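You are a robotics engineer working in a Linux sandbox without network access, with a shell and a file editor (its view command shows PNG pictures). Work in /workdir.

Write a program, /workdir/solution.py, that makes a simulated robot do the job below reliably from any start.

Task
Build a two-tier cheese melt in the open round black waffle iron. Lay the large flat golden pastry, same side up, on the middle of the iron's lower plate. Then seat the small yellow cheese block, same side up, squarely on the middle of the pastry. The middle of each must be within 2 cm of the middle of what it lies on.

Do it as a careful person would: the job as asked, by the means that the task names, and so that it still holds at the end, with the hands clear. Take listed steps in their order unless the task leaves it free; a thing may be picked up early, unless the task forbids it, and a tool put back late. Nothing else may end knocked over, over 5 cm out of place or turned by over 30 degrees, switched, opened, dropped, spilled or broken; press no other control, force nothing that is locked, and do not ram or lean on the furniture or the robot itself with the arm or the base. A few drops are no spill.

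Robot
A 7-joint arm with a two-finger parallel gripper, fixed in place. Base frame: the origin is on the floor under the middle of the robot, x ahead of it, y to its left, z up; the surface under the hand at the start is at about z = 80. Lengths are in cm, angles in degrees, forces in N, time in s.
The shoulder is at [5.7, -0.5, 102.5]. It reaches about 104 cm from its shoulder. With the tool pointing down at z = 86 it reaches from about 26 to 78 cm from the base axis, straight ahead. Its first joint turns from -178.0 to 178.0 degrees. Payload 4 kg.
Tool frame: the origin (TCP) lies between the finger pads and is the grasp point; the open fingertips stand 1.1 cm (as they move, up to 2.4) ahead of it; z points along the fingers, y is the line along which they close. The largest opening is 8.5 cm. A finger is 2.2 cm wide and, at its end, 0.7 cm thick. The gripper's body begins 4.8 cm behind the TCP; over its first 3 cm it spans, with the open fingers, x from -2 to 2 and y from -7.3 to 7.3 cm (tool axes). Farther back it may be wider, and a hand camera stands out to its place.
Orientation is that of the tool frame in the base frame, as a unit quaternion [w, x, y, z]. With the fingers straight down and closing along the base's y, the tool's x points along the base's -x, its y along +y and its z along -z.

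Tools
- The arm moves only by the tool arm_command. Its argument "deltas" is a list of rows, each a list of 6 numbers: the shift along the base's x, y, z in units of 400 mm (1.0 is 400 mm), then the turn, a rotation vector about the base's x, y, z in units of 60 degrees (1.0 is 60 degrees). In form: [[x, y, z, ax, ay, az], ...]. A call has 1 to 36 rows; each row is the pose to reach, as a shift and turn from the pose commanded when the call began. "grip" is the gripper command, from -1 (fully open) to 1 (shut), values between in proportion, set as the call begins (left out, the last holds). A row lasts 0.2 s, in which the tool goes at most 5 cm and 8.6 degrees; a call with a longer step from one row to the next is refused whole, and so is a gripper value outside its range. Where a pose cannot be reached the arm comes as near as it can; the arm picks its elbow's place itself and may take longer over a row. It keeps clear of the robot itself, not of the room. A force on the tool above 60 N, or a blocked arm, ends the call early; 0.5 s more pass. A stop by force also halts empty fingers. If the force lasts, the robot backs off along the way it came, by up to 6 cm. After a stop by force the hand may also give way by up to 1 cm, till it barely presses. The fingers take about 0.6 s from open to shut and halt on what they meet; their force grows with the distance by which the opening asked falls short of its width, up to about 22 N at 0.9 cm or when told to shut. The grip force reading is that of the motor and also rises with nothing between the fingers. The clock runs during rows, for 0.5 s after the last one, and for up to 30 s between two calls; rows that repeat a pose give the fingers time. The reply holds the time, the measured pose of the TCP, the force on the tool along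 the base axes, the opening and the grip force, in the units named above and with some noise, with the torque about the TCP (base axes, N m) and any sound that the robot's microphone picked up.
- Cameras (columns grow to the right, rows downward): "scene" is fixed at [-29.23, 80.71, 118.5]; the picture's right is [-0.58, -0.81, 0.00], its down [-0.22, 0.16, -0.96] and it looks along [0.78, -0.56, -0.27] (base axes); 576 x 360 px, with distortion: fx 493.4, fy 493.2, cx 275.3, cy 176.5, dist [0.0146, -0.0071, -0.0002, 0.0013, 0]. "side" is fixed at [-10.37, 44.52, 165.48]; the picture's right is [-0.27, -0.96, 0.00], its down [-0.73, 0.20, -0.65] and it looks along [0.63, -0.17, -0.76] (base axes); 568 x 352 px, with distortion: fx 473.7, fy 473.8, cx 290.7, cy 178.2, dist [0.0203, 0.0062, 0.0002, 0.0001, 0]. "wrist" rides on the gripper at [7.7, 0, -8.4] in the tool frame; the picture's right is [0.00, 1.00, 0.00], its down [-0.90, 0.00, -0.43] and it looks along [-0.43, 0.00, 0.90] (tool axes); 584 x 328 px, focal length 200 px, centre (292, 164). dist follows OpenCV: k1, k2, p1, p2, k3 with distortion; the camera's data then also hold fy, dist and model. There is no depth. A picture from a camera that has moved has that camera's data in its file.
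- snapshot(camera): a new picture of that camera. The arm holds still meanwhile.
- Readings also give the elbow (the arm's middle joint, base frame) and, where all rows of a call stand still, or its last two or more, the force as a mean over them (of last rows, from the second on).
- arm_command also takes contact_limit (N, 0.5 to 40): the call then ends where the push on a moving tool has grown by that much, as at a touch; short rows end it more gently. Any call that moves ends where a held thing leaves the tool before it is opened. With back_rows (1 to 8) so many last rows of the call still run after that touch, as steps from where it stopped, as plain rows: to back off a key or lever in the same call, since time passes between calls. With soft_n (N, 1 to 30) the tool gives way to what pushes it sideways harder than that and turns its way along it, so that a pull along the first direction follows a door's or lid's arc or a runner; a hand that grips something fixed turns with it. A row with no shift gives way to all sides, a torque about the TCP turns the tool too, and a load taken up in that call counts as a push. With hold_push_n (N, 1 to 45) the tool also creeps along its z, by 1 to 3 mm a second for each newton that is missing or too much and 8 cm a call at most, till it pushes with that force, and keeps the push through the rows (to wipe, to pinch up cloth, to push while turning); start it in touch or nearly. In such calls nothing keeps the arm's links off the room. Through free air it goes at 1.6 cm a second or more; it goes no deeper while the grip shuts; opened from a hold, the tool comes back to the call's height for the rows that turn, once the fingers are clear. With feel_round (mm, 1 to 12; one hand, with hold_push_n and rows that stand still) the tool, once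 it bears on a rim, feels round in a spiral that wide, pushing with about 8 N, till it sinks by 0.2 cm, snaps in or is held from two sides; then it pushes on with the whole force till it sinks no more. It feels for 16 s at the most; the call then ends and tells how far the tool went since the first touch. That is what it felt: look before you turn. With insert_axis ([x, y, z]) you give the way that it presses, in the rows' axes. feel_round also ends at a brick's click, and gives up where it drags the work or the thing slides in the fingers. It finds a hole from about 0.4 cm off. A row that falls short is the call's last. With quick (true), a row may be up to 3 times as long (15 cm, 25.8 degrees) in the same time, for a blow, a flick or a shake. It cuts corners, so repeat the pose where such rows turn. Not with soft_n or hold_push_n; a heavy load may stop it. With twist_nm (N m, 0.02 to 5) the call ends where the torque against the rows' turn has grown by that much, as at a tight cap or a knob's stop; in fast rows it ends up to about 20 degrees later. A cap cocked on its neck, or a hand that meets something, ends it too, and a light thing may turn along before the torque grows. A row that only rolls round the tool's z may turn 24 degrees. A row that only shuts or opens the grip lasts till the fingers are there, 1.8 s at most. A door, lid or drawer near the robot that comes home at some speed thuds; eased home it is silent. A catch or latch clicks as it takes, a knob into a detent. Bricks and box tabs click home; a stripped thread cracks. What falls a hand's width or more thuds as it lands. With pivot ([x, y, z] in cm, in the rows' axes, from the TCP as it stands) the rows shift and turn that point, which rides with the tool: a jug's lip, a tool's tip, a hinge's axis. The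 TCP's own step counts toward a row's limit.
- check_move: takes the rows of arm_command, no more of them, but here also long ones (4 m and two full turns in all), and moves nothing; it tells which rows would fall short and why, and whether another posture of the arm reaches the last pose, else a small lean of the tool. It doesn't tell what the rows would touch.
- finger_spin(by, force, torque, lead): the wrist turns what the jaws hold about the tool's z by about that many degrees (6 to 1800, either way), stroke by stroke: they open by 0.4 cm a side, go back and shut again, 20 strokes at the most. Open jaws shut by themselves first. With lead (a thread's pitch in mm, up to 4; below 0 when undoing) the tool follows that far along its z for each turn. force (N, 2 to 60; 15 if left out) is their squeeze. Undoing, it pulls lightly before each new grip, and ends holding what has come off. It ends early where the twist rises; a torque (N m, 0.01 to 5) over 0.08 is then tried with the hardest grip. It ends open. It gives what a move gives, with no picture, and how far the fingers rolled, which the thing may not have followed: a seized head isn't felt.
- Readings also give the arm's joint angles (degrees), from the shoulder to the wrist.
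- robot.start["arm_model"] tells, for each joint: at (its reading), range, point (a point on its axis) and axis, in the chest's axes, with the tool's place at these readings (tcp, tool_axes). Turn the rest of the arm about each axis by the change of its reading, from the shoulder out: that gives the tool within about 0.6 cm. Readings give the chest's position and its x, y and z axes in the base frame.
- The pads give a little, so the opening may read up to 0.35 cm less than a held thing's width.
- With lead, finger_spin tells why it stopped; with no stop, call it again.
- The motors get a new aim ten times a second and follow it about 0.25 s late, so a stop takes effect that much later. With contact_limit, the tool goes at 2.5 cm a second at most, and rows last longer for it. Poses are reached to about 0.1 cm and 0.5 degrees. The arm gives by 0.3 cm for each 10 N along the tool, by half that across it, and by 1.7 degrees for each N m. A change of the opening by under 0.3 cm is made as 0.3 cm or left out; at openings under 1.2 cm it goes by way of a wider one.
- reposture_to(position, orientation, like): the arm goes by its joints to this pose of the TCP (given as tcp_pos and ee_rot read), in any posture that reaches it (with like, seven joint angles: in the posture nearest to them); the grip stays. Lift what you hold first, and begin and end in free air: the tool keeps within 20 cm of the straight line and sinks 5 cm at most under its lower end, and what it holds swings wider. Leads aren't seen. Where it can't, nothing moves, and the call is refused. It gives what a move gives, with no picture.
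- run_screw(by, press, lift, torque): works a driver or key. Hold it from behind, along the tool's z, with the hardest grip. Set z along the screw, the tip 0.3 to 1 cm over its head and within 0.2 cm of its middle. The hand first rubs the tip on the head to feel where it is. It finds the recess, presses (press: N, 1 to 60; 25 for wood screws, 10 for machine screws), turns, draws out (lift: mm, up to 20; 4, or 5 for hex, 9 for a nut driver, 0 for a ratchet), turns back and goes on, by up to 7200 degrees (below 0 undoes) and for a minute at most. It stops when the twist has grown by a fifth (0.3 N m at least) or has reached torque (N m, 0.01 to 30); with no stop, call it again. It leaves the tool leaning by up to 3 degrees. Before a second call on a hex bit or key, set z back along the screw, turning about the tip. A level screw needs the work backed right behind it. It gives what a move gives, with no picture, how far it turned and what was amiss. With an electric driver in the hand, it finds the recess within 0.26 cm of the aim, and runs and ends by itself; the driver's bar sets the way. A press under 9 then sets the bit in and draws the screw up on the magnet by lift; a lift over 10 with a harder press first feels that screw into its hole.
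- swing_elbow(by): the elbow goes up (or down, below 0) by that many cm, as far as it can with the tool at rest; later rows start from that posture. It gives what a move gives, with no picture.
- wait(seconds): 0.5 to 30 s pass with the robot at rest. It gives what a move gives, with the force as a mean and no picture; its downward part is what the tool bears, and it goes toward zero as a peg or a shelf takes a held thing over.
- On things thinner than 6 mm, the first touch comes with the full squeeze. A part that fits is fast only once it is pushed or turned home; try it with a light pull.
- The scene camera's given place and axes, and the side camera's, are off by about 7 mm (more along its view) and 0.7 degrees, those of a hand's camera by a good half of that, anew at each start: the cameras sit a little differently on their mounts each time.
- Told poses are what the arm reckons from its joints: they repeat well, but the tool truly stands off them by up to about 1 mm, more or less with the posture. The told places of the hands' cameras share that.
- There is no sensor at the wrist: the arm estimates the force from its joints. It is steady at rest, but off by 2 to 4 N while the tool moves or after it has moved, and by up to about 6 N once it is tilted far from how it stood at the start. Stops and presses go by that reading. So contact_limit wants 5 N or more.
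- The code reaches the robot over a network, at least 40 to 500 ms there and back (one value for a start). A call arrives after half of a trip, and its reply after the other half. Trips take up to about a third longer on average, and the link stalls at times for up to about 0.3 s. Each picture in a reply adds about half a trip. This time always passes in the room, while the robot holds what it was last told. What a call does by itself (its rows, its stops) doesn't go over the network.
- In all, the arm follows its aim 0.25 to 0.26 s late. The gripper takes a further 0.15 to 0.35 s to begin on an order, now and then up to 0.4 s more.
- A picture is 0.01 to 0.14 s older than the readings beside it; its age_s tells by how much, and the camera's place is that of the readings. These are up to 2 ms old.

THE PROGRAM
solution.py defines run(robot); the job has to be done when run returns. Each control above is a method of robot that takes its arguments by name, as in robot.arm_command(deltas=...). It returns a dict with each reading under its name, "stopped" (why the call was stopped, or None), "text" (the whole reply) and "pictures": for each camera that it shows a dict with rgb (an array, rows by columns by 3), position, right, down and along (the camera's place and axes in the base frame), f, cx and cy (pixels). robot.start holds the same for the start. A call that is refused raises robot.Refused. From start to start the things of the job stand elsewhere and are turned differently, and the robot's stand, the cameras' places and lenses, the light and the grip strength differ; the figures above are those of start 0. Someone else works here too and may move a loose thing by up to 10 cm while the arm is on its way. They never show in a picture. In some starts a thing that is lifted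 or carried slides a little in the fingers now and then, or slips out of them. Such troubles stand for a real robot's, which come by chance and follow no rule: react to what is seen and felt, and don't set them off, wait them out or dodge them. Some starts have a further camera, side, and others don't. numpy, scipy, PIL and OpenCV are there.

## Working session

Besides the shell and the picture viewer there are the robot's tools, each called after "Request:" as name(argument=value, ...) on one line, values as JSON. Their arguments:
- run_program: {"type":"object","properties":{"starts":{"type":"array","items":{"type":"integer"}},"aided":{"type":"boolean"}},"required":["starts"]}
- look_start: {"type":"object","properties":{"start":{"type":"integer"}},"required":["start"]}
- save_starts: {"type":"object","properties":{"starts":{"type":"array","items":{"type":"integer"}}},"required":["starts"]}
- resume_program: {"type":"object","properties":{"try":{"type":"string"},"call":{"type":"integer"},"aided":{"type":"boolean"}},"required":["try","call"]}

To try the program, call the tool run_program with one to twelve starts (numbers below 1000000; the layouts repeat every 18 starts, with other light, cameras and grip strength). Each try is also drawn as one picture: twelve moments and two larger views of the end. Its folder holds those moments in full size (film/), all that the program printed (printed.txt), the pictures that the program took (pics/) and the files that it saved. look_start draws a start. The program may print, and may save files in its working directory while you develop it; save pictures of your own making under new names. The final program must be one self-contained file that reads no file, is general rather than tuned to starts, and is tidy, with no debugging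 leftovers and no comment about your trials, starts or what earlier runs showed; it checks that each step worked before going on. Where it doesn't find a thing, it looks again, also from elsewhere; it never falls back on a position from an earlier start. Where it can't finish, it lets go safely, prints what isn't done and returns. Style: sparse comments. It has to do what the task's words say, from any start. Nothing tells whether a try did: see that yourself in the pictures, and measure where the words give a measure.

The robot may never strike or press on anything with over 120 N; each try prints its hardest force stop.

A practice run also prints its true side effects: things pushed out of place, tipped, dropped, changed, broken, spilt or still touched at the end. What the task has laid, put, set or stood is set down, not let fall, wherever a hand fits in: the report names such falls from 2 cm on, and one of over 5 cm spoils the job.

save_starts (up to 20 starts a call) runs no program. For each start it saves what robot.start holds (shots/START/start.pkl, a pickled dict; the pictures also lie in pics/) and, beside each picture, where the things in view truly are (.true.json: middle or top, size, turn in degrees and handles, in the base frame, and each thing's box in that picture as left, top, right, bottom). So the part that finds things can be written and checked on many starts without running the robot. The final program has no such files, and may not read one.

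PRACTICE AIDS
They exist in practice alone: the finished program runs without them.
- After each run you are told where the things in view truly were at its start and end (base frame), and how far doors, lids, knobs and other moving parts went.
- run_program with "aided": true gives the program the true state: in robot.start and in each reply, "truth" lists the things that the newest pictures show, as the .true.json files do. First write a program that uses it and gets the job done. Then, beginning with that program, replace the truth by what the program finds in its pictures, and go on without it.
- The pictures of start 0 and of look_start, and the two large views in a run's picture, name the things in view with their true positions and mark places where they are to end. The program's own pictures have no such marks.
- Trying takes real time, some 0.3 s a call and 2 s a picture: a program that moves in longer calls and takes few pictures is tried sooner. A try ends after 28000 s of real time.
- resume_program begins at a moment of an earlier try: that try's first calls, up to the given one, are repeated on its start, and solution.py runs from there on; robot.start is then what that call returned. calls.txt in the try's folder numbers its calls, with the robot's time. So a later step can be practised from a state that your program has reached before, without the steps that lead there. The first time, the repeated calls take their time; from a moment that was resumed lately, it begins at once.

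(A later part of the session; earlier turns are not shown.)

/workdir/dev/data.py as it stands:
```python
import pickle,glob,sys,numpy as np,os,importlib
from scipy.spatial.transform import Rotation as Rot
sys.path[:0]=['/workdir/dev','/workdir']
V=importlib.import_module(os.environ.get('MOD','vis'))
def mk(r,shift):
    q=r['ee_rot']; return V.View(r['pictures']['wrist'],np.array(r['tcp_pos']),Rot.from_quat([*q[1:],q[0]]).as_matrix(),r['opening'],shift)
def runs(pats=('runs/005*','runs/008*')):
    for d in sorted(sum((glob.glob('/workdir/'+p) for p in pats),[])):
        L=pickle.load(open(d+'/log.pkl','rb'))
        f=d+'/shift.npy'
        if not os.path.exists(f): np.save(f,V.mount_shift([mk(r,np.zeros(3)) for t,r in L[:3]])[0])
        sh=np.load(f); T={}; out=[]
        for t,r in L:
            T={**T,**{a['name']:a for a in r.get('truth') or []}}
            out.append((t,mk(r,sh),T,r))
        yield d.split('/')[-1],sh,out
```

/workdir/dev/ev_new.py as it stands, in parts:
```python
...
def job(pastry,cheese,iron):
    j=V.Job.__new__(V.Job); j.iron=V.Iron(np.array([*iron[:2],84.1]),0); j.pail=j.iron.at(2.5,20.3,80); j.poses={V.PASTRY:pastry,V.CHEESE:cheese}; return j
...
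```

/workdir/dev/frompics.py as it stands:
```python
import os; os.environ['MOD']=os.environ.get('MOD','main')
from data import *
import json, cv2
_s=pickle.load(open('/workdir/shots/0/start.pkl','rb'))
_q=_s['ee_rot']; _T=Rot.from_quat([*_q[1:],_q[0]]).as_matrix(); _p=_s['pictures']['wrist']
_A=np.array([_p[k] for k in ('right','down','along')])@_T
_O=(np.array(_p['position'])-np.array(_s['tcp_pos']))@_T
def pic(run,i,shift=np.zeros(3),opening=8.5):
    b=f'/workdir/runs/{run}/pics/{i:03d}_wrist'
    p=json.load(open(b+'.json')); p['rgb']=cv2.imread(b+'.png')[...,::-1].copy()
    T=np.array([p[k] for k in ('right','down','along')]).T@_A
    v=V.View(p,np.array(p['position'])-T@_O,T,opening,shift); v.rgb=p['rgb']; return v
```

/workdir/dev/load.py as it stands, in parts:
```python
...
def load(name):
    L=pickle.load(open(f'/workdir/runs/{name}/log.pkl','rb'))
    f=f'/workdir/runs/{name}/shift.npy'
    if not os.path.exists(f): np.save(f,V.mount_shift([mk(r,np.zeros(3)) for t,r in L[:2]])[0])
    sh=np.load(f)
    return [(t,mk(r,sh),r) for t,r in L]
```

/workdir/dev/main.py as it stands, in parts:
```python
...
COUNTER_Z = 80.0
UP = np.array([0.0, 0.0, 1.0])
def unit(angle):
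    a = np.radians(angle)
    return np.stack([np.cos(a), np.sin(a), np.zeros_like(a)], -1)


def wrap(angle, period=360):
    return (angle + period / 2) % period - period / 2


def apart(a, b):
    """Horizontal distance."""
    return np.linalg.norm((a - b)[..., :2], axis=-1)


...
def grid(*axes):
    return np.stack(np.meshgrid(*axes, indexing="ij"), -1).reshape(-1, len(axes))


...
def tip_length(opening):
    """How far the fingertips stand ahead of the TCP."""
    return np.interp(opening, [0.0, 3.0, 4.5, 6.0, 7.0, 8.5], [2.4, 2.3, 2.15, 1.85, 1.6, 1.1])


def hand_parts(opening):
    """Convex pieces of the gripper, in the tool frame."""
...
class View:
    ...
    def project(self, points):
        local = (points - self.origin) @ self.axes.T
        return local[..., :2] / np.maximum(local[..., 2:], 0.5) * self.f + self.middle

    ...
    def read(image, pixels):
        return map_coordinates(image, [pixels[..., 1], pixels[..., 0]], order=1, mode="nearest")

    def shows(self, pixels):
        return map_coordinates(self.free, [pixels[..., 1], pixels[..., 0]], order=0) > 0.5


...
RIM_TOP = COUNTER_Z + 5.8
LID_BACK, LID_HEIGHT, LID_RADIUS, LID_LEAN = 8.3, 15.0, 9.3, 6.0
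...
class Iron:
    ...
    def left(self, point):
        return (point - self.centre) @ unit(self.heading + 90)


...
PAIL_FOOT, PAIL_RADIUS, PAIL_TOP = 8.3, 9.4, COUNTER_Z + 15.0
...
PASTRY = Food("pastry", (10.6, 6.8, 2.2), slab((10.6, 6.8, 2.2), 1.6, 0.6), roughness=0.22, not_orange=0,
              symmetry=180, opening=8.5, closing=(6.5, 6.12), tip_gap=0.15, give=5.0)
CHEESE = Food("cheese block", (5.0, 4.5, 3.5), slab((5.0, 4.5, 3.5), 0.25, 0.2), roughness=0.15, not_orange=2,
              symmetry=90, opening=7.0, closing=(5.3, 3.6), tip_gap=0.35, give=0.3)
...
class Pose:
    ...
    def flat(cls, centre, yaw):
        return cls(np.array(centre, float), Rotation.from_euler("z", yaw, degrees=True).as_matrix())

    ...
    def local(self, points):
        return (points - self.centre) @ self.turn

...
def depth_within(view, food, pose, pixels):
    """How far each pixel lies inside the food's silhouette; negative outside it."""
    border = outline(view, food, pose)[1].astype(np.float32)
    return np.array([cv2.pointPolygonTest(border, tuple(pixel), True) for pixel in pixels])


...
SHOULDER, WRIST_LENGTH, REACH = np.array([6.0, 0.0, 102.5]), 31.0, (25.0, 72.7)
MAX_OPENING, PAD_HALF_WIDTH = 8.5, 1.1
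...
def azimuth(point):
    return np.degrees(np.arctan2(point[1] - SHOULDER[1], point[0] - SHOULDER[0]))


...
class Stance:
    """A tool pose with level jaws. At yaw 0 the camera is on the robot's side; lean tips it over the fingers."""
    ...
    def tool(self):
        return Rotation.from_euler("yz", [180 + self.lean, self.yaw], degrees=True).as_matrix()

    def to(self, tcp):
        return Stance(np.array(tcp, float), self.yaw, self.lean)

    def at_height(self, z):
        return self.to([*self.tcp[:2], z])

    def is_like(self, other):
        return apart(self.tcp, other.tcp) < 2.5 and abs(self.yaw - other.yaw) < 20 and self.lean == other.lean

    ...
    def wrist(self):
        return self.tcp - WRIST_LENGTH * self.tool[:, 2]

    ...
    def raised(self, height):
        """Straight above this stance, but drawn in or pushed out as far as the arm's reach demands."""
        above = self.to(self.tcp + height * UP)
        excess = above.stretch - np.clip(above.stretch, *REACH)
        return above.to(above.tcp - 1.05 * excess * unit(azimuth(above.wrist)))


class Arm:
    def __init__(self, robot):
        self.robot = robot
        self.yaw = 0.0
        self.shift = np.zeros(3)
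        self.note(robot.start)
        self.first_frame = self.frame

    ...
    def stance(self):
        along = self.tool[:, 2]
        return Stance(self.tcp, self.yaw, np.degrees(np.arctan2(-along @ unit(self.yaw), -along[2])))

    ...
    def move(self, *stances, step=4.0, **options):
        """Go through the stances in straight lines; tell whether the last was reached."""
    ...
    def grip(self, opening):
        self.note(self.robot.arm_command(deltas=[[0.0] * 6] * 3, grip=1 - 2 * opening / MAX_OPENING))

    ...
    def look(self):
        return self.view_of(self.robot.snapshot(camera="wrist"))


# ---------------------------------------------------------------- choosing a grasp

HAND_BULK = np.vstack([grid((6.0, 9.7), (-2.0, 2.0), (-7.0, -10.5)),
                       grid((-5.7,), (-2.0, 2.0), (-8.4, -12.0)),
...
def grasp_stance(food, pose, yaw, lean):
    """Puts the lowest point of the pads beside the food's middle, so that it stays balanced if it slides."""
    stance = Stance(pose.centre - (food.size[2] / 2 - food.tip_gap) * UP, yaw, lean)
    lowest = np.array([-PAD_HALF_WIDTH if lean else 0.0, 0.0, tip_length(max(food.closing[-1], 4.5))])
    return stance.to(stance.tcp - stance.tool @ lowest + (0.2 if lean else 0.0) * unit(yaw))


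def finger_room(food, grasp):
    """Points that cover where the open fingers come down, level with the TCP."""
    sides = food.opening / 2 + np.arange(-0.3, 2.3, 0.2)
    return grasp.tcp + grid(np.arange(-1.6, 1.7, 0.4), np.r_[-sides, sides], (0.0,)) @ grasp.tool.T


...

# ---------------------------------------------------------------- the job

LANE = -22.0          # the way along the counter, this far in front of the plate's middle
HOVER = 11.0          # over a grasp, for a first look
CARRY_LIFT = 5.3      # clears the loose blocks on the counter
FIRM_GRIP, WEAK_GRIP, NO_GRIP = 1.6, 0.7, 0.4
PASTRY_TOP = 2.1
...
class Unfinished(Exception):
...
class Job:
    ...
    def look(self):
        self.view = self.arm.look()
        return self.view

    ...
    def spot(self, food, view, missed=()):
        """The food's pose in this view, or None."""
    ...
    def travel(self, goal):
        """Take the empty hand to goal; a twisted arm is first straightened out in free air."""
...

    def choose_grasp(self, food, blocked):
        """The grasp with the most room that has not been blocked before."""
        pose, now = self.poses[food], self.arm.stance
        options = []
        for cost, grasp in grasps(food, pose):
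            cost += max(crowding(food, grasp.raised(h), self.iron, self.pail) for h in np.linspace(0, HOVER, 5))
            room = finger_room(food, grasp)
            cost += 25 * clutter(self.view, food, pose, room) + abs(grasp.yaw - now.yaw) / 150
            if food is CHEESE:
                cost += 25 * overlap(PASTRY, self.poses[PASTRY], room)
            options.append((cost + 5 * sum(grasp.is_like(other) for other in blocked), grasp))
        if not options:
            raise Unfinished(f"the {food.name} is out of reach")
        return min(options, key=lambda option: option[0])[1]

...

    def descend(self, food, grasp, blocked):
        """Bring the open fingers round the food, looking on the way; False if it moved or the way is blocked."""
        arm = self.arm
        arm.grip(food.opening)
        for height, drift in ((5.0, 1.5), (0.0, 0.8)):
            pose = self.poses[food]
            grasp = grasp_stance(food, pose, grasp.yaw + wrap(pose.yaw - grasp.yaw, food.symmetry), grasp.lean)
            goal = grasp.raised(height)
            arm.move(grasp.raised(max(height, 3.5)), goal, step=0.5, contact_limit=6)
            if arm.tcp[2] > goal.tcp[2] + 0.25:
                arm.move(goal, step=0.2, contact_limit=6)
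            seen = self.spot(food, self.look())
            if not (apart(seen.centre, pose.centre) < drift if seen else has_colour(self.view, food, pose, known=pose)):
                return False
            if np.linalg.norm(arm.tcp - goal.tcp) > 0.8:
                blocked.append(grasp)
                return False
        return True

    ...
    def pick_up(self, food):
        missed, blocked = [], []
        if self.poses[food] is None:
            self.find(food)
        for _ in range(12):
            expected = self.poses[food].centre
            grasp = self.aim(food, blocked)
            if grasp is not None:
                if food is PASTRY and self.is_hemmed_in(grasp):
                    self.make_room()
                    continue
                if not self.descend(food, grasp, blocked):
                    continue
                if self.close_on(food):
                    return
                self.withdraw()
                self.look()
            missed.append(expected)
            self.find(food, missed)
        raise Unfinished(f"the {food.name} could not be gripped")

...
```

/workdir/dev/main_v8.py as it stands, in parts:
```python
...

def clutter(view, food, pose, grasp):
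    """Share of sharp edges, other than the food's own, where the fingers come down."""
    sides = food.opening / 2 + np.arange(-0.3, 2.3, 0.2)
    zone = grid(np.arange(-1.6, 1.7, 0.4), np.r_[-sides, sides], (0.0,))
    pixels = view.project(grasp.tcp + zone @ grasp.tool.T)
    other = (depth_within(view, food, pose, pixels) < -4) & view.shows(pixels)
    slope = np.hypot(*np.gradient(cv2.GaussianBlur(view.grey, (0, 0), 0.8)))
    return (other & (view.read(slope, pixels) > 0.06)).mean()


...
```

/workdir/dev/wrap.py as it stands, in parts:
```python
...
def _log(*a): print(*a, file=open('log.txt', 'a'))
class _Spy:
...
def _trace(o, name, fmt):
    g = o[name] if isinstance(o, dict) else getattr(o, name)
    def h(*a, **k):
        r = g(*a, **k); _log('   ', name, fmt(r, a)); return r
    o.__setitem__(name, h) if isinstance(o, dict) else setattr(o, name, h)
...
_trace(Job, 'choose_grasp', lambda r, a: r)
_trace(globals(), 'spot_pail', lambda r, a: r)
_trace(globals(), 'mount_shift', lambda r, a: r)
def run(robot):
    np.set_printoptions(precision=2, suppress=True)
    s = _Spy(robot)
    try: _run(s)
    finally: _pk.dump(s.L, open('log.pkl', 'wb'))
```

```bash
cd /workdir && cp dev/main_v8.py dev/main.py && python - <<'E'
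p='/workdir/dev/main.py'; s=open(p).read()
def rep(a,b):
    global s
    assert s.count(a)==1,(s.count(a),a)
    s=s.replace(a,b)

rep('''        return above.to(above.tcp - 1.05 * excess * unit(azimuth(above.wrist)))
''','''        return above.to(above.tcp - 1.05 * excess * unit(azimuth(above.wrist)))

    def backed(self, distance):
        """Drawn back along the fingers."""
        return self.to(self.tcp - distance * self.tool[:, 2]).raised(0)

    @property
    def in_reach(self):
        return all(REACH[0] < s.stretch < REACH[1] for s in (self, self.to(self.tcp + 2.5 * UP)))
''')

a=s.index('def clutter(view, food, pose, grasp):'); b=s.index('# ---------------------------------------------------------------- the job')
s=s[:a]+'''def finger_room(stance, opening):
    """Points that cover where the fingers come down, a little over their tips."""
    sides = opening / 2 + np.arange(-0.3, 2.3, 0.2)
    level = tip_length(opening) - tip_length(MAX_OPENING)
    return stance.tcp + grid(np.arange(-1.6, 1.7, 0.4), np.r_[-sides, sides], (level,)) @ stance.tool.T


def footprint(food, pose):
    return pose.place(grid(*[np.arange(-side / 2 - 0.8, side / 2 + 1, 0.5) for side in food.size[:2]], (0.0,)))


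def overlap(food, pose, room):
    """Share of the room, and of the space just over it, that this food takes up."""
    columns = pose.local(room[:, None] + np.arange(-1, 6)[:, None] * UP)
    return (np.abs(columns) < np.array(food.size) / 2).all(2).any(1).mean()


def clutter(view, food, pose, room):
    """Share of the room that shows sharp edges other than the food's own."""
    pixels = view.project(room)
    other = (depth_within(view, food, pose, pixels) < -4) & view.shows(pixels)
    slope = np.hypot(*np.gradient(cv2.GaussianBlur(view.grey, (0, 0), 0.8)))
    return (other & (view.read(slope, pixels) > 0.06)).mean()


def hand_points(stances, opening):
    corners = np.vstack([*hand_parts(opening), HAND_BULK])
    return np.vstack([stance.tcp + corners @ stance.tool.T for stance in stances])


def into_pail(points, pail):
    """How far the points reach into a small margin round the pail."""
    if pail is None:
        return 0.0
    wall = np.interp(points[:, 2], (COUNTER_Z, PAIL_TOP - 4), (PAIL_FOOT, PAIL_RADIUS))
    return (wall + 0.7 - apart(points, pail))[points[:, 2] < PAIL_TOP + 2].max(initial=0)


def crowding(points, iron, pail):
    """A cost for coming near the iron's lid and rim, the pail, or other things beside the iron."""
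    ahead, aside, z = iron.ahead(points), np.abs(iron.left(points)), points[:, 2]
    lid_face = LID_BACK - (z - COUNTER_Z - LID_HEIGHT) * np.tan(np.radians(LID_LEAN))
    into_lid = (ahead - lid_face + 1.0)[(aside < LID_RADIUS) & (z < COUNTER_Z + 28)].max(initial=0)
    on_rim = ((np.abs(apart(points, iron.centre) - 8.7) < 1.0) & (z < RIM_TOP)).any()
    beside = (ahead + 15)[(aside > 9.0) & (aside < 32) & (z < COUNTER_Z + (17 if pail is None else 10))].max(initial=0)
    return 4 * (into_lid + into_pail(points, pail)) + 3 * on_rim + 0.3 * beside


def grasp_sweep(food, grasp):
    """Where the open hand passes on its way down."""
    return hand_points(map(grasp.raised, np.linspace(0, HOVER, 5)), food.opening)


def wrist_turn(point, direction):
    """The yaw that gives the hand this direction over the point, and a cost for the wrist's strain."""
    bearing = azimuth(point)
    yaw = bearing - 180 + wrap(direction - bearing + 180)
    return yaw, max(0, yaw - bearing + 8, bearing - 270 - yaw) / 3


def grasps(food, pose):
    """The reachable ways to grip the food, each with a cost that favours an upright, unstrained wrist."""
    for turn in np.arange(0, 360, food.symmetry):
        yaw, strain = wrist_turn(pose.centre, pose.yaw + turn)
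        for lean in (0, 30, 38, 46, 54):
            grasp = grasp_stance(food, pose, yaw, lean)
            if grasp.in_reach:
                yield lean / 15 + strain + 0.5 * (turn % 180 != 0), grasp


def pushes(food, pose, direction):
    """The reachable ways to push the food in this direction with both fingertips: cost, first and last stance."""
    way = unit(direction)
    behind = pose.centre - way * (((pose.centre - pose.place(food.shape)) @ way).max() + PAD_HALF_WIDTH + 0.5)
    for turn in (0, 180):
        yaw, strain = wrist_turn(behind, direction + turn)
        for lean in (0, -30, 30):
            tips = Stance(behind, yaw, lean).at_height(COUNTER_Z + (1.45 if lean else 0.9))
            first = tips.to(tips.tcp - tip_length(PUSH_OPENING) * tips.tool[:, 2])
            last = first.to(first.tcp + (PUSH_LENGTH + 0.5) * way)
            if first.in_reach and last.in_reach:
                yield abs(lean) / 30 + strain, first, last


'''+s[b:]

rep('''HOVER = 11.0          # over a grasp, for a first look
''','')
rep('''HAND_BULK = np.vstack(''','''HOVER = 11.0  # over a grasp, for a first look
PUSH_OPENING, PUSH_LENGTH = 3.0, 7.0
HAND_BULK = np.vstack(''')
rep('# ---------------------------------------------------------------- choosing a grasp','# ---------------------------------------------------------------- grasps and pushes')
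rep('''CARRY_LIFT = 5.3 ''','''FRONT = -31.0         # nothing is pushed nearer to the counter's edge than this
CARRY_LIFT = 5.3 ''')

a=s.index('    def choose_grasp(self, food, blocked):'); b=s.index('    def descend(self, food, grasp, blocked):')
s=s[:a]+'''    def under_cheese(self, food, room):
        cheese = self.poses[CHEESE]
        return 0.0 if food is CHEESE or cheese is None else overlap(CHEESE, cheese, room)

    def obstruction(self, food, room):
        return 25 * (clutter(self.view, food, self.poses[food], room) + self.under_cheese(food, room))

    def rated_grasps(self, food, pose):
        """The ways to grip the food at this pose, with costs that count the lack of room."""
        for cost, grasp in grasps(food, pose):
            cost += crowding(grasp_sweep(food, grasp), self.iron, self.pail)
            yield cost + self.obstruction(food, finger_room(grasp, food.opening)), grasp

    def choose_grasp(self, food, blocked):
        """The grasp with the most room that has not been blocked before."""
        options = [(cost + abs(grasp.yaw - self.arm.yaw) / 150 + 5 * sum(map(grasp.is_like, blocked)), grasp)
                   for cost, grasp in self.rated_grasps(food, self.poses[food])]
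        if not options:
            raise Unfinished(f"the {food.name} is out of reach")
        return min(options, key=lambda option: option[0])[1]

    def is_hemmed_in(self, food, grasp, blocked):
        """Whether the food lies on the counter without room for the open hand."""
        centre = self.poses[food].centre
        return apart(centre, self.iron.centre) > 11 and (
            into_pail(grasp_sweep(food, grasp), self.pail) > 0
            or self.under_cheese(food, finger_room(grasp, food.opening)) > 0
            or sum(apart(other.tcp, centre) < 2.5 for other in blocked) > 1)

    def choose_push(self, food, blocked):
        """First and last stance of the push that has room itself and leaves the food best placed, or None."""
        pose, options = self.poses[food], []
        for direction in pose.yaw + np.arange(0, 360, 90):
            place = pose.centre + PUSH_LENGTH * unit(direction)
            after = Pose.flat([*place[:2], COUNTER_Z + food.size[2] / 2], pose.yaw)
            if self.iron.ahead(place) < min(FRONT, self.iron.ahead(pose.centre) - 2):
                continue
            outcome = min((cost for cost, _ in self.rated_grasps(food, after)), default=50)
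            outcome += 3 * self.obstruction(food, footprint(food, after))
            for cost, first, last in pushes(food, pose, direction):
                sweep = hand_points([s.backed(h) for s in (first, last) for h in np.linspace(0, HOVER, 5)], PUSH_OPENING)
                cost += crowding(sweep, self.iron, self.pail) + self.obstruction(food, finger_room(first, PUSH_OPENING))
                options.append((outcome + cost + 10 * sum(map(first.is_like, blocked)), (first, last)))
        return min(options, key=lambda option: option[0], default=(0, None))[1]

    def push_clear(self, food, blocked):
        """Push the food along the counter to where the hand fits round it."""
        arm, hovered = self.arm, None
        arm.grip(PUSH_OPENING)
        for _ in range(3):
            push = self.choose_push(food, blocked)
            if push is None:
                return
            first, last = push
            if hovered and first.is_like(hovered):
                break
            hovered = first
            self.travel(first.backed(HOVER))
            if not self.spot(food, self.look()):
                return
        else:
            return
        for _ in range(2):
            if arm.move(first.backed(min(3.5, arm.tcp[2] - first.tcp[2])), first, step=0.4, contact_limit=6):
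                break
        if np.linalg.norm(arm.tcp - first.tcp) > 0.8 or not arm.move(last, step=0.4, contact_limit=8):
            blocked.append(first)
        arm.move(arm.stance.backed(HOVER), step=2.0)
        self.spot(food, self.look())

    def aim(self, food, blocked, may_push):
        """Hover over the food till the best grasp settles; None if the food is no longer seen there."""
        grasp = None
        for _ in range(3):
            choice = self.choose_grasp(food, blocked)
            if may_push and self.is_hemmed_in(food, choice, blocked):
                self.push_clear(food, blocked)
                return None
            if grasp and choice.is_like(grasp):
                break
            grasp = choice
            self.travel(grasp.raised(HOVER))
            if not self.spot(food, self.look()):
                return None
        return grasp if apart(grasp.tcp, self.poses[food].centre) < 3.5 else None

'''+s[b:]
rep('''        for _ in range(12):
            expected = self.poses[food].centre
            grasp = self.aim(food, blocked)''','''        for attempt in range(12):
            expected = self.poses[food].centre
            grasp = self.aim(food, blocked, may_push=attempt < 8)''')
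open(p,'w').write(s)
E
awk 'length>120{print FILENAME": "FNR}' dev/main.py; cat dev/ev_new.py
```

```text
dev/main.py: 970
from ev_phantom import *
import importlib; O=importlib.import_module('main_v6')
def job(pastry,cheese,iron):
    j=V.Job.__new__(V.Job); j.iron=V.Iron(np.array([*iron[:2],84.1]),0); j.pail=j.iron.at(2.5,20.3,80); j.poses={V.PASTRY:pastry,V.CHEESE:cheese}; return j
def one(c):
    d,sh,a,b=c; L=pickle.load(open(d+'/log.pkl','rb')); out=[]
    for kind,(k,cen,yaw,_) in (('bare',a),('stack',b)):
        v=mk(L[k][1],sh); p=job(V.Pose.flat(cen,yaw),V.Pose.flat([*cen[:2],87.95],yaw),cen).spot(V.CHEESE,v)
        out.append((kind,d[-12:],p and (p.centre,p.fit,V.apart(p.centre,np.array(cen)))))
    v=mk(L[1][1],sh); cen=np.array(a[1]); white=cen+[-28.5,-12.5,0]; j=job(None,None,cen)
    ps=V.spot_food(v,V.CHEESE,j.supports(V.CHEESE),None,lambda p:True)
    w=V.fit_food(v,V.CHEESE,V.Pose.flat([*white[:2],81.75],0)); core,bo,ed=V.rings(v,V.CHEESE,w)
    out.append(('white',d[-12:],[round(p.fit,2) for p in ps if V.apart(p.centre,white)<2.5],np.percentile(v.read(v.yellow,np.vstack([bo,ed])),85)))
    return out
if __name__=='__main__':
    R=sum(Pool(2).map(one,pickle.load(open('cases.pkl','rb'))),[])
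    print('phantoms',[r for r in R if r[0]=='bare' and r[2] and r[2][2]<9])
    print('stack missed',[r for r in R if r[0]=='stack' and (not r[2] or r[2][1]<.85 or r[2][2]>1)])
    print('white taken',[r for r in R if r[0]=='white' and r[2]], np.percentile([r[3] for r in R if r[0]=='white'],[0,50,90,100]))
    R='056_start5019'; sh=np.array([.24,.18,-.42]); pastry=V.Pose.flat([58.7,26.5,85.2],0)
    for i in (44,47,49,52,54,57,60,63,66,69,72,105,107,110,113):
        v=pic(R,i,sh); print(i,[(p.centre,round(p.fit,2)) if p else None for p in (job(pastry,g,pastry.centre).spot(V.CHEESE,v) for g in (V.Pose.flat([25.77,34.41,81.75],164),V.Pose.flat([58.7,26.5,87.95],0)))])
```

```bash
cd /workdir && python - <<'E'
p='/workdir/dev/main.py'; s=open(p).read()
def rep(a,b):
    global s
    assert s.count(a)==1,(s.count(a),a)
    s=s.replace(a,b)
a=s.index('def pushes(food, pose, direction):'); b=s.index('# ---------------------------------------------------------------- the job')
s=s[:a]+'''def pushes(pose, direction):
    """The reachable ways to push the pastry in this direction with both fingertips: cost, first and last stance."""
    way = unit(direction)
    for turn in (0, 180):
        yaw, strain = wrist_turn(pose.centre, direction + turn)
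        for lean in (0, -30, 30):
            tips = Stance(pose.centre, yaw, lean).at_height(COUNTER_Z + (1.45 if lean else 0.9))
            face = tips.tool[:, 0] / (tips.tool[:, 0] @ way)
            behind = ((tips.tcp - pose.place(PASTRY.shape)) @ face).max() + PAD_HALF_WIDTH + 0.45
            first = tips.to(tips.tcp - behind * way - tip_length(PUSH_OPENING) * tips.tool[:, 2])
            last = first.to(first.tcp + (PUSH_LENGTH + 0.4) * way)
            if first.in_reach and last.in_reach:
                yield abs(lean) / 30 + strain, first, last


def push_sweep(first, last):
    return hand_points([end.backed(h) for end in (first, last) for h in np.linspace(0, HOVER, 5)], PUSH_OPENING)


'''+s[b:]

a=s.index('    def is_hemmed_in(self, food, grasp, blocked):'); b=s.index('    def aim(self, food, blocked, may_push):')
s=s[:a]+'''    def is_hemmed_in(self, grasp, blocked):
        """Whether the pastry lies on the counter without room for the open hand."""
        centre = self.poses[PASTRY].centre
        return apart(centre, self.iron.centre) > 11 and (
            into_pail(grasp_sweep(PASTRY, grasp), self.pail) > 0
            or self.under_cheese(PASTRY, finger_room(grasp, PASTRY.opening)) > 0
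            or sum(apart(other.tcp, centre) < 2.5 for other in blocked) > 1)

    def choose_push(self, blocked):
        """First and last stance of the push that has room itself and leaves the pastry best placed."""
        pose, options = self.poses[PASTRY], []
        for direction in pose.yaw + np.arange(0, 360, 90):
            place = pose.centre + PUSH_LENGTH * unit(direction)
            if self.iron.ahead(place) < min(FRONT, self.iron.ahead(pose.centre) - 2):
                continue
            after = Pose.flat([*place[:2], COUNTER_Z + PASTRY.size[2] / 2], pose.yaw)
            outcome = min((cost for cost, _ in self.rated_grasps(PASTRY, after)), default=50)
            outcome += 3 * self.obstruction(PASTRY, footprint(PASTRY, after))
            for cost, first, last in pushes(pose, direction):
                cost += crowding(push_sweep(first, last), self.iron, self.pail)
                cost += self.obstruction(PASTRY, finger_room(first, PUSH_OPENING))
                options.append((outcome + cost + 10 * sum(map(first.is_like, blocked)), first, last))
        return min(options, key=lambda option: option[0], default=(0, None, None))[1:]

    def push_clear(self, blocked):
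        """Push the pastry along the counter to where the open hand fits round it."""
        arm, hovered = self.arm, None
        arm.grip(PUSH_OPENING)
        for _ in range(3):
            first, last = self.choose_push(blocked)
            if first is None:
                return
            if hovered and first.is_like(hovered):
                break
            hovered = first
            self.travel(first.backed(HOVER))
            if not self.spot(PASTRY, self.look()):
                return
        else:
            return
        if not arm.move(first.backed(3.5), first, step=0.4, contact_limit=6):
            arm.move(first, step=0.2, contact_limit=6)
        if np.linalg.norm(arm.tcp - first.tcp) > 0.8 or not arm.move(last, step=0.4, contact_limit=8):
            blocked.append(first)
        arm.move(arm.stance.backed(HOVER), step=2.0)
        self.look()

'''+s[b:]
rep('''            if may_push and self.is_hemmed_in(food, choice, blocked):
                self.push_clear(food, blocked)''','''            if may_push and self.is_hemmed_in(choice, blocked):
                self.push_clear(blocked)''')
rep('may_push=attempt < 8','may_push=food is PASTRY and attempt < 8')
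open(p,'w').write(s)
E
awk 'length>120{print FILENAME": "FNR}' dev/main.py; cat dev/ev_phantom.py | head -30
cat > dev/ev_push.py <<'E'
from ev_new import *
import time
np.set_printoptions(precision=1,suppress=True)
class A: yaw=-20.
def show(j,tag):
    j.arm=A; t=time.process_time(); g=j.choose_grasp(V.PASTRY,[]); h=j.is_hemmed_in(g,[])
    p=j.poses[V.PASTRY]
    print(tag,p.centre,round(p.yaw),round(p.tilt),'grasp',round(g.yaw),g.lean,'hem',h,round(V.into_pail(V.grasp_sweep(V.PASTRY,g),j.pail),2))
    if h:
        f,l=j.choose_push([]); print('    push',f.tcp,round(f.yaw),f.lean,l.tcp-f.tcp,'pail',round(V.into_pail(V.push_sweep(f,l),j.pail),2),round(time.process_time()-t,2))
if __name__=='__main__':
    R='061_start6015'; sh=np.array([-.33,-.12,.5])
    for i in (4,5,6,7,9):
        j=job(None,V.Pose.flat([37.3,40.3,81.75],-110),[58.3,31.6]); j.view=v=pic(R,i,sh); j.spot(V.PASTRY,v); show(j,f'{R} {i}')
    R='060_start6015'; sh=np.array([-.4,-.1,.5])
    for i in (43,54,64,95,159,176,185):
        j=job(V.Pose.flat([37.5,46,81.1],160),V.Pose.flat([37.3,40.3,81.75],-110),[58.5,31.5]); j.view=v=pic(R,i,sh); p=j.spot(V.PASTRY,v); show(j,f'{R} {i}')
E
cd dev && python ev_push.py
```

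```text
from frompics import *
import re
from multiprocessing import Pool
np.set_printoptions(precision=2,suppress=True,linewidth=200)
def cases():
    C=[]
    for d in sorted(glob.glob('/workdir/runs/0[345][0-9]_*/log.pkl')):
        d=os.path.dirname(d)
        if not os.path.exists(d+'/log.txt'): continue
        txt=open(d+'/log.txt').read()
        m=re.search(r'mount_shift \(array\(\[(.*?)\]',txt)
        if not m or 'NOT' in open(d+'/printed.txt').read(): continue
        sh=np.array([float(x) for x in m.group(1).split(',')])
        lines=[l for l in txt.split('\n') if re.match(r'\s+(pic|spot )',l)]
        ins=[]
        for k,l in enumerate(lines):
            if l.strip().endswith('inspect') and k+1<len(lines) and 'spot pastry [' in lines[k+1]:
                g=re.search(r'\[(.*?)\] yaw (\S+)',lines[k+1]); c=[float(x) for x in g.group(1).split()]
                if abs(c[2]-85.2)<.3: ins.append((int(l.split()[1]),c,float(g.group(2)),k+2<len(lines) and 'spot cheese block [' in lines[k+2]))
        if len(ins)>=2 and not ins[0][3] and ins[-1][3]: C.append((d,sh,ins[0],ins[-1]))
    return C
def sup(pastry):
    return [(86.2,lambda p:(np.abs(pastry.local(p)[:2])<[5.3,3.4]).all()),(84.1,lambda p:V.apart(p,pastry.centre)<7)]
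def feat(v,pastry,p):
    own=V.outline(v,V.CHEESE,p)[1].astype(np.float32)
    ins=np.vstack(V.rings(v,V.CHEESE,p)[:2]); pp=np.vstack(V.rings(v,V.PASTRY,pastry)[:2])
    out=np.array([cv2.pointPolygonTest(own,tuple(q),True)<-2 for q in pp])
    if out.sum()==0: return 0,0,0
    return out.mean(), np.median(v.read(v.orange,pp[out]))-np.median(v.read(v.orange,ins)), np.median(v.read(v.grey,ins))-np.median(v.read(v.grey,pp[out]))
def one(c):Traceback (most recent call last):
  File "/workdir/dev/ev_push.py", line 14, in <module>
    j=job(None,V.Pose.flat([37.3,40.3,81.75],-110),[58.3,31.6]); j.view=v=pic(R,i,sh); j.spot(V.PASTRY,v); show(j,f'{R} {i}')
                                                                          ~~~^^^^^^^^
  File "/workdir/dev/frompics.py", line 10, in pic
    p=json.load(open(b+'.json')); p['rgb']=cv2.imread(b+'.png')[...,::-1].copy()
                ~~~~^^^^^^^^^^^
FileNotFoundError: [Errno 2] No such file or directory: '/workdir/runs/061_start6015/pics/004_wrist.json'
```

```bash
cd /workdir/dev && sed -i 's/for i in (4,5,6,7,9):/for i in (13,15,20,22,29):/' ev_push.py && cat frompics.py && python ev_push.py
```

```text
import os; os.environ['MOD']=os.environ.get('MOD','main')
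from data import *
import json, cv2
_s=pickle.load(open('/workdir/shots/0/start.pkl','rb'))
_q=_s['ee_rot']; _T=Rot.from_quat([*_q[1:],_q[0]]).as_matrix(); _p=_s['pictures']['wrist']
_A=np.array([_p[k] for k in ('right','down','along')])@_T
_O=(np.array(_p['position'])-np.array(_s['tcp_pos']))@_T
def pic(run,i,shift=np.zeros(3),opening=8.5):
    b=f'/workdir/runs/{run}/pics/{i:03d}_wrist'
    p=json.load(open(b+'.json')); p['rgb']=cv2.imread(b+'.png')[...,::-1].copy()
    T=np.array([p[k] for k in ('right','down','along')]).T@_A
    v=V.View(p,np.array(p['position'])-T@_O,T,opening,shift); v.rgb=p['rgb']; return v
061_start6015 13 [46.  55.1 81.1] 85 0 grasp -95 0 hem True 2.43
    push [49.9 54.8 83.4] -5 -30 [-7.4  0.6  0. ] pail 0.26 0.11
061_start6015 15 [46.1 55.  81.1] 84 0 grasp -96 0 hem True 2.46
    push [49.9 54.6 83.4] -6 -30 [-7.4  0.7  0. ] pail 0.3 0.11
061_start6015 20 [46.  55.  81.1] 85 0 grasp -95 0 hem True 2.46
    push [49.9 54.6 83.4] -5 -30 [-7.4  0.7  0. ] pail 0.29 0.11
061_start6015 22 [46.1 54.9 81.1] 84 0 grasp -96 0 hem True 2.49
    push [50.  54.5 83.4] -6 -30 [-7.4  0.8  0. ] pail 0.33 0.11
061_start6015 29 [46.1 54.9 81.1] 84 0 grasp -96 0 hem True 2.52
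    push [50.  54.5 83.4] -6 -30 [-7.4  0.8  0. ] pail 0.38 0.11
060_start6015 43 [37.4 46.2 81.9] 161 52 grasp -19 0 hem True 0.0
    push [44.1 43.9 83.2] -199 0 [-7.   2.4  0. ] pail 0.0 0.17
060_start6015 54 [37.8 46.3 82.2] 161 52 grasp -19 0 hem True 0.0
    push [44.3 44.  83.2] -199 0 [-7.   2.5  0. ] pail 0.0 0.17
060_start6015 64 [37.3 45.4 81.1] 159 0 grasp -21 0 hem True 0.0
    push [43.7 42.9 83.2] -201 0 [-6.9  2.7  0. ] pail 0.0 0.17
060_start6015 95 [37.6 45.8 82.9] 159 35 grasp -201 54 hem False 0.0
060_start6015 159 [38.1 46.  82.8] -10 33 grasp -10 30 hem True 0.0
    push [44.8 44.8 83.2] -10 0 [-7.3  1.3  0. ] pail 0.0 0.17
060_start6015 176 [38.  45.9 81.1] 169 0 grasp -11 0 hem True 0.0
    push [44.7 44.6 83.2] -11 0 [-7.3  1.4  0. ] pail 0.0 0.17
060_start6015 185 [38.1 45.9 81.1] 168 0 grasp -12 0 hem True 0.0
    push [44.8 44.5 83.2] -12 0 [-7.2  1.5  0. ] pail 0.0 0.17
```

```bash
cd /workdir && python - <<'E'
p='/workdir/dev/main.py'; s=open(p).read()
def rep(a,b):
    global s
    assert s.count(a)==1,(s.count(a),a)
    s=s.replace(a,b)
rep('''        """Whether the pastry lies on the counter without room for the open hand."""
        centre = self.poses[PASTRY].centre
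        return apart(centre, self.iron.centre) > 11 and (
            into_pail(grasp_sweep(PASTRY, grasp), self.pail) > 0
            or self.under_cheese(PASTRY, finger_room(grasp, PASTRY.opening)) > 0
            or sum(apart(other.tcp, centre) < 2.5 for other in blocked) > 1)
''','''        """Whether the pastry, on the counter, leans on something or leaves no room for the open hand."""
        pose = self.poses[PASTRY]
        return apart(pose.centre, self.iron.centre) > 11 and (
            pose.tilt > 20
            or into_pail(grasp_sweep(PASTRY, grasp), self.pail) > 0
            or self.under_cheese(PASTRY, finger_room(grasp, PASTRY.opening)) > 0
            or sum(apart(other.tcp, pose.centre) < 2.5 for other in blocked) > 1)
''')
rep('PUSH_OPENING, PUSH_LENGTH = 3.0, 7.0','PUSH_OPENING, PUSH_LENGTH = 3.0, 8.0')
open(p,'w').write(s)
E
grep -h "spot pastry \[" runs/0[345]*/log.txt | wc -l; grep "spot pastry \[" runs/0[345]*/log.txt | awk '{for(i=1;i<=NF;i++) if($i=="tilt" && $(i+1)>10) print}' | cut -c1-130
cat > dev/ev_hem2.py <<'E'
from ev_new import *
O=importlib.import_module('main_v8')
def one(c):
    d,sh,a,b=c; L=pickle.load(open(d+'/log.pkl','rb')); out=[]
    cen=np.array(a[1]); j=job(None,None,cen); ov=mk(L[1][1],sh); j.spot(V.PASTRY,ov); j.spot(V.CHEESE,ov)
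    class A: yaw=0.; stance=V.Stance(np.zeros(3),0.)
    j.arm=A
    for k,(t,r) in enumerate(L):
        if k!=2 and t!='aim': continue
        j.view=mk(r,sh)
        for food,old in ((V.PASTRY,O.PASTRY),(V.CHEESE,O.CHEESE)):
            p=j.poses[food]
            if k!=2:
                keep=dict(j.poses); p=j.spot(food,j.view)
                if p is None or V.apart(p.centre,j.view.tcp)>5: j.poses=keep; continue
            if p is None: continue
            try: g=j.choose_grasp(food,[])
            except Exception as e: out.append((d[-13:],k,str(e))); continue
            o=O.Job.__new__(O.Job); o.__dict__.update(j.__dict__); o.poses={old:p}; g0=o.choose_grasp(old,[])
            h=food is V.PASTRY and j.is_hemmed_in(g,[])
            out.append((d[-13:],k,food.name,p.centre,h,round(g.yaw),g.lean,round(g0.yaw),g0.lean) if h or not g.is_like(g0) else None)
    return out
if __name__=='__main__':
    R=sum(Pool(2).map(one,pickle.load(open('cases.pkl','rb'))),[]); print(len(R))
    for r in R:
        if r: print(r)
E
cd dev && python ev_hem2.py
```

```text
538
302
('/030_start305', 2, 'cheese block', array([42.72, 37.29, 81.75]), False, 32, 0, -58, 0)
('/030_start305', 30, 'cheese block', array([42.79, 37.52, 81.75]), False, 33, 0, -57, 0)
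('043_start1044', 5, 'pastry', array([46.71, 54.89, 81.1 ]), np.True_, -94, 0, -94, 0)
('043_start1096', 14, 'cheese block', array([41.86, 16.75, 81.75]), False, -146, 0, -56, 0)
```

```bash
cd /workdir/dev && cat > q6.py <<'E'
from ev_new import *
O=importlib.import_module('main_v8')
C={c[0][-13:]:c for c in pickle.load(open('cases.pkl','rb'))}
for n,k in (('/030_start305',30),('043_start1096',14)):
    d,sh,a,b=C[n]; L=pickle.load(open(d+'/log.pkl','rb')); j=job(None,None,np.array(a[1])); j.view=mk(L[k][1],sh); p=j.spot(V.CHEESE,j.view)
    for (c,g),(c0,g0) in zip(j.rated_grasps(V.CHEESE,p),O.grasps(O.CHEESE,p)):
        if g.lean<31:
            cr=max(O.crowding(O.CHEESE,g0.raised(h),j.iron,j.pail) for h in np.linspace(0,11,5)); cl=25*O.clutter(j.view,O.CHEESE,p,g0)
            print(n,round(g.yaw),g.lean,round(c,2),'old',round(c0+cr+cl,2),round(c0,2),round(cr,2),round(cl,2))
E
python q6.py; cat ../runs/043_start1044/printed.txt | head; cd ..; cat dev/main.py dev/wrap.py > solution.py
```

```text
/030_start305 -147 0 1.7 old 1.81 0.0 1.06 0.75
/030_start305 -147 30 2.75 old 2.64 2.0 0.0 0.64
/030_start305 -57 0 0.5 old 0.5 0.5 0.0 0.0
/030_start305 -57 30 2.5 old 2.5 2.5 0.0 0.0
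/030_start305 33 0 0.64 old 0.75 0.0 0.0 0.75
/030_start305 33 30 3.96 old 3.85 2.0 1.0 0.85
/030_start305 -237 0 4.74 old 4.74 4.74 0.0 0.0
/030_start305 -237 30 6.74 old 6.74 6.74 0.0 0.0
043_start1096 -236 0 3.28 old 3.49 0.0 0.08 3.42
043_start1096 -236 30 5.42 old 5.63 2.0 0.0 3.63
043_start1096 -146 0 2.0 old 3.17 0.5 0.0 2.67
043_start1096 -146 30 5.17 old 5.71 2.5 0.0 3.21
043_start1096 -56 0 3.21 old 3.42 0.0 0.0 3.42
043_start1096 -56 30 5.01 old 5.97 2.0 0.66 3.31
043_start1096 -326 0 29.13 old 30.31 27.64 0.0 2.67
043_start1096 -326 30 32.62 old 33.69 29.64 0.64 3.42
The pastry is in place.
The cheese block is in place.
```

Request:
resume_program(try="061_start6015", call=11)

```text
start 6015: the program crashed; ended at 20 s after 0 calls; force stops 0; side effects: olive pail is still touched; picture: runs/062_start6015/film.png
truly, at the start (base frame, cm): cheese pastry middle [41.9, 60.5, 81.1], turned -90.0 degrees; waffle iron plate top [58.5, 31.5, 84.1], turned -90.0 degrees; yellow cheese block middle [37.3, 40.3, 81.7], turned -110.0 degrees; white cheese piece middle [30.0, 19.0, 81.5], turned -90.0 degrees; party grill middle [56.5, 1.0, 84.6], turned -86.0 degrees; grill tray middle [52.2, 0.9, 82.2], slid to 0.0 (shut 0.0, open 19.0); waffle iron lid middle [67.9, 31.5, 95.5], turned to 84.0 degrees (shut 0.0, open 84.0); waffle iron middle [57.9, 31.5, 83.0], turned -90.0 degrees; olive tongs arm middle [59.7, 53.5, 88.8], turned to -0.0 degrees (shut 0.0, open 7.0); olives pail middle [61.0, 51.8, 87.5], turned -28.0 degrees
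truly, at the end (base frame, cm): cheese pastry middle [46.2, 54.9, 81.1], turned -96.0 degrees; waffle iron plate top [58.5, 31.5, 84.1], turned -90.0 degrees; yellow cheese block middle [37.3, 40.3, 81.7], turned -110.0 degrees; olive tongs arm middle [60.0, 52.5, 88.4], turned to -0.0 degrees (shut 0.0, open 7.0); olive tongs middle [61.9, 54.5, 90.2], turned -90.0 degrees; olives pail middle [61.1, 51.8, 87.5], turned -28.0 degrees; waffle iron middle [57.9, 31.5, 83.0], turned -90.0 degrees; waffle iron lid middle [67.9, 31.5, 95.5], turned to 84.0 degrees (shut 0.0, open 84.0); white cheese piece middle [30.0, 19.0, 81.5], turned -90.0 degrees
truly, parts that move: grill tray slides from 0 (shut) to 190 (open) mm: 0 at the start, 0 to 0 on the way, 0 at the end; waffle iron lid turns from 0 (shut) to 84 (open) degrees: 84 at the start, 84 to 84 on the way, 84 at the end; olive tongs arm turns from 0 (shut) to 7 (open) degrees: -0 at the start, -0 to -0 on the way, -0 at the end
Traceback (most recent call last):
  File "solution.py", line 1266, in run
    try: _run(s)
         ~~~~^^^
  File "solution.py", line 1223, in run
    job = Job(robot)
  File "solution.py", line 789, in __init__
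    self.view = self.arm.view_of(robot.start)
                ~~~~~~~~~~~~~~~~^^^^^^^^^^^^^
  File "solution.py", line 644, in view_of
    return View(reply["pictures"]["wrist"], self.tcp, self.tool, self.opening, self.shift)
                ~~~~~~~~~~~~~~~~~^^^^^^^^^
KeyError: 'wrist'
```

```bash
cd /workdir && python - <<'E'
p='dev/wrap.py'; s=open(p).read()
s=s.replace("    s = _Spy(robot)\n","""    s = _Spy(robot)
    if 'wrist' not in robot.start.get('pictures', {}):
        s.start = {**robot.start, 'pictures': robot.snapshot(camera='wrist')['pictures']}; s.L[0] = ('start', s.start); _log(list(s.start))
""")
s=s.replace("_trace(globals(), 'spot_pail'","_trace(Job, 'choose_push', lambda r, a: r)\n_trace(Job, 'is_hemmed_in', lambda r, a: r)\n_trace(globals(), 'spot_pail'")
open(p,'w').write(s)
E
cat dev/main.py dev/wrap.py > solution.py
```

```text
(no output)
```

Request:
resume_program(try="061_start6015", call=9)

```text
start 6015: the program ran to its end; ended at 120 s after 82 calls; force stops 0; side effects: none; picture: runs/063_start6015/film.png
truly, at the start (base frame, cm): cheese pastry middle [41.9, 60.5, 81.1], turned -90.0 degrees; waffle iron plate top [58.5, 31.5, 84.1], turned -90.0 degrees; yellow cheese block middle [37.3, 40.3, 81.7], turned -110.0 degrees; white cheese piece middle [30.0, 19.0, 81.5], turned -90.0 degrees; party grill middle [56.5, 1.0, 84.6], turned -86.0 degrees; grill tray middle [52.2, 0.9, 82.2], slid to 0.0 (shut 0.0, open 19.0); waffle iron lid middle [67.9, 31.5, 95.5], turned to 84.0 degrees (shut 0.0, open 84.0); waffle iron middle [57.9, 31.5, 83.0], turned -90.0 degrees; olive tongs arm middle [59.7, 53.5, 88.8], turned to -0.0 degrees (shut 0.0, open 7.0); olives pail middle [61.0, 51.8, 87.5],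 turned -28.0 degrees
truly, at the end (base frame, cm): cheese pastry middle [58.6, 31.6, 85.2], turned 1.0 degrees; waffle iron plate top [58.5, 31.5, 84.1], turned -90.0 degrees; yellow cheese block middle [58.5, 31.6, 87.9], turned -88.0 degrees; waffle iron lid middle [67.9, 31.5, 95.5], turned to 84.0 degrees (shut 0.0, open 84.0); waffle iron middle [57.9, 31.5, 83.0], turned -90.0 degrees; olive tongs arm middle [59.7, 53.5, 88.8], turned to -0.0 degrees (shut 0.0, open 7.0); white cheese piece middle [30.0, 19.0, 81.5], turned -90.0 degrees; olives pail middle [61.0, 51.8, 87.5], turned -28.0 degrees; olive tongs middle [61.6, 55.4, 90.7], turned -85.0 degrees; party grill middle [56.5, 1.0, 84.6], turned -86.0 degrees; grill tray middle [52.2, 0.9, 82.2], slid to 0.0 (shut 0.0, open 19.0)
truly, parts that move: grill tray slides from 0 (shut) to 190 (open) mm: 0 at the start, 0 to 0 on the way, 0 at the end; waffle iron lid turns from 0 (shut) to 84 (open) degrees: 84 at the start, 84 to 84 on the way, 84 at the end; olive tongs arm turns from 0 (shut) to 7 (open) degrees: -0 at the start, -0 to -0 on the way, -0 at the end
The pastry is in place.
The cheese block is in place.
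```

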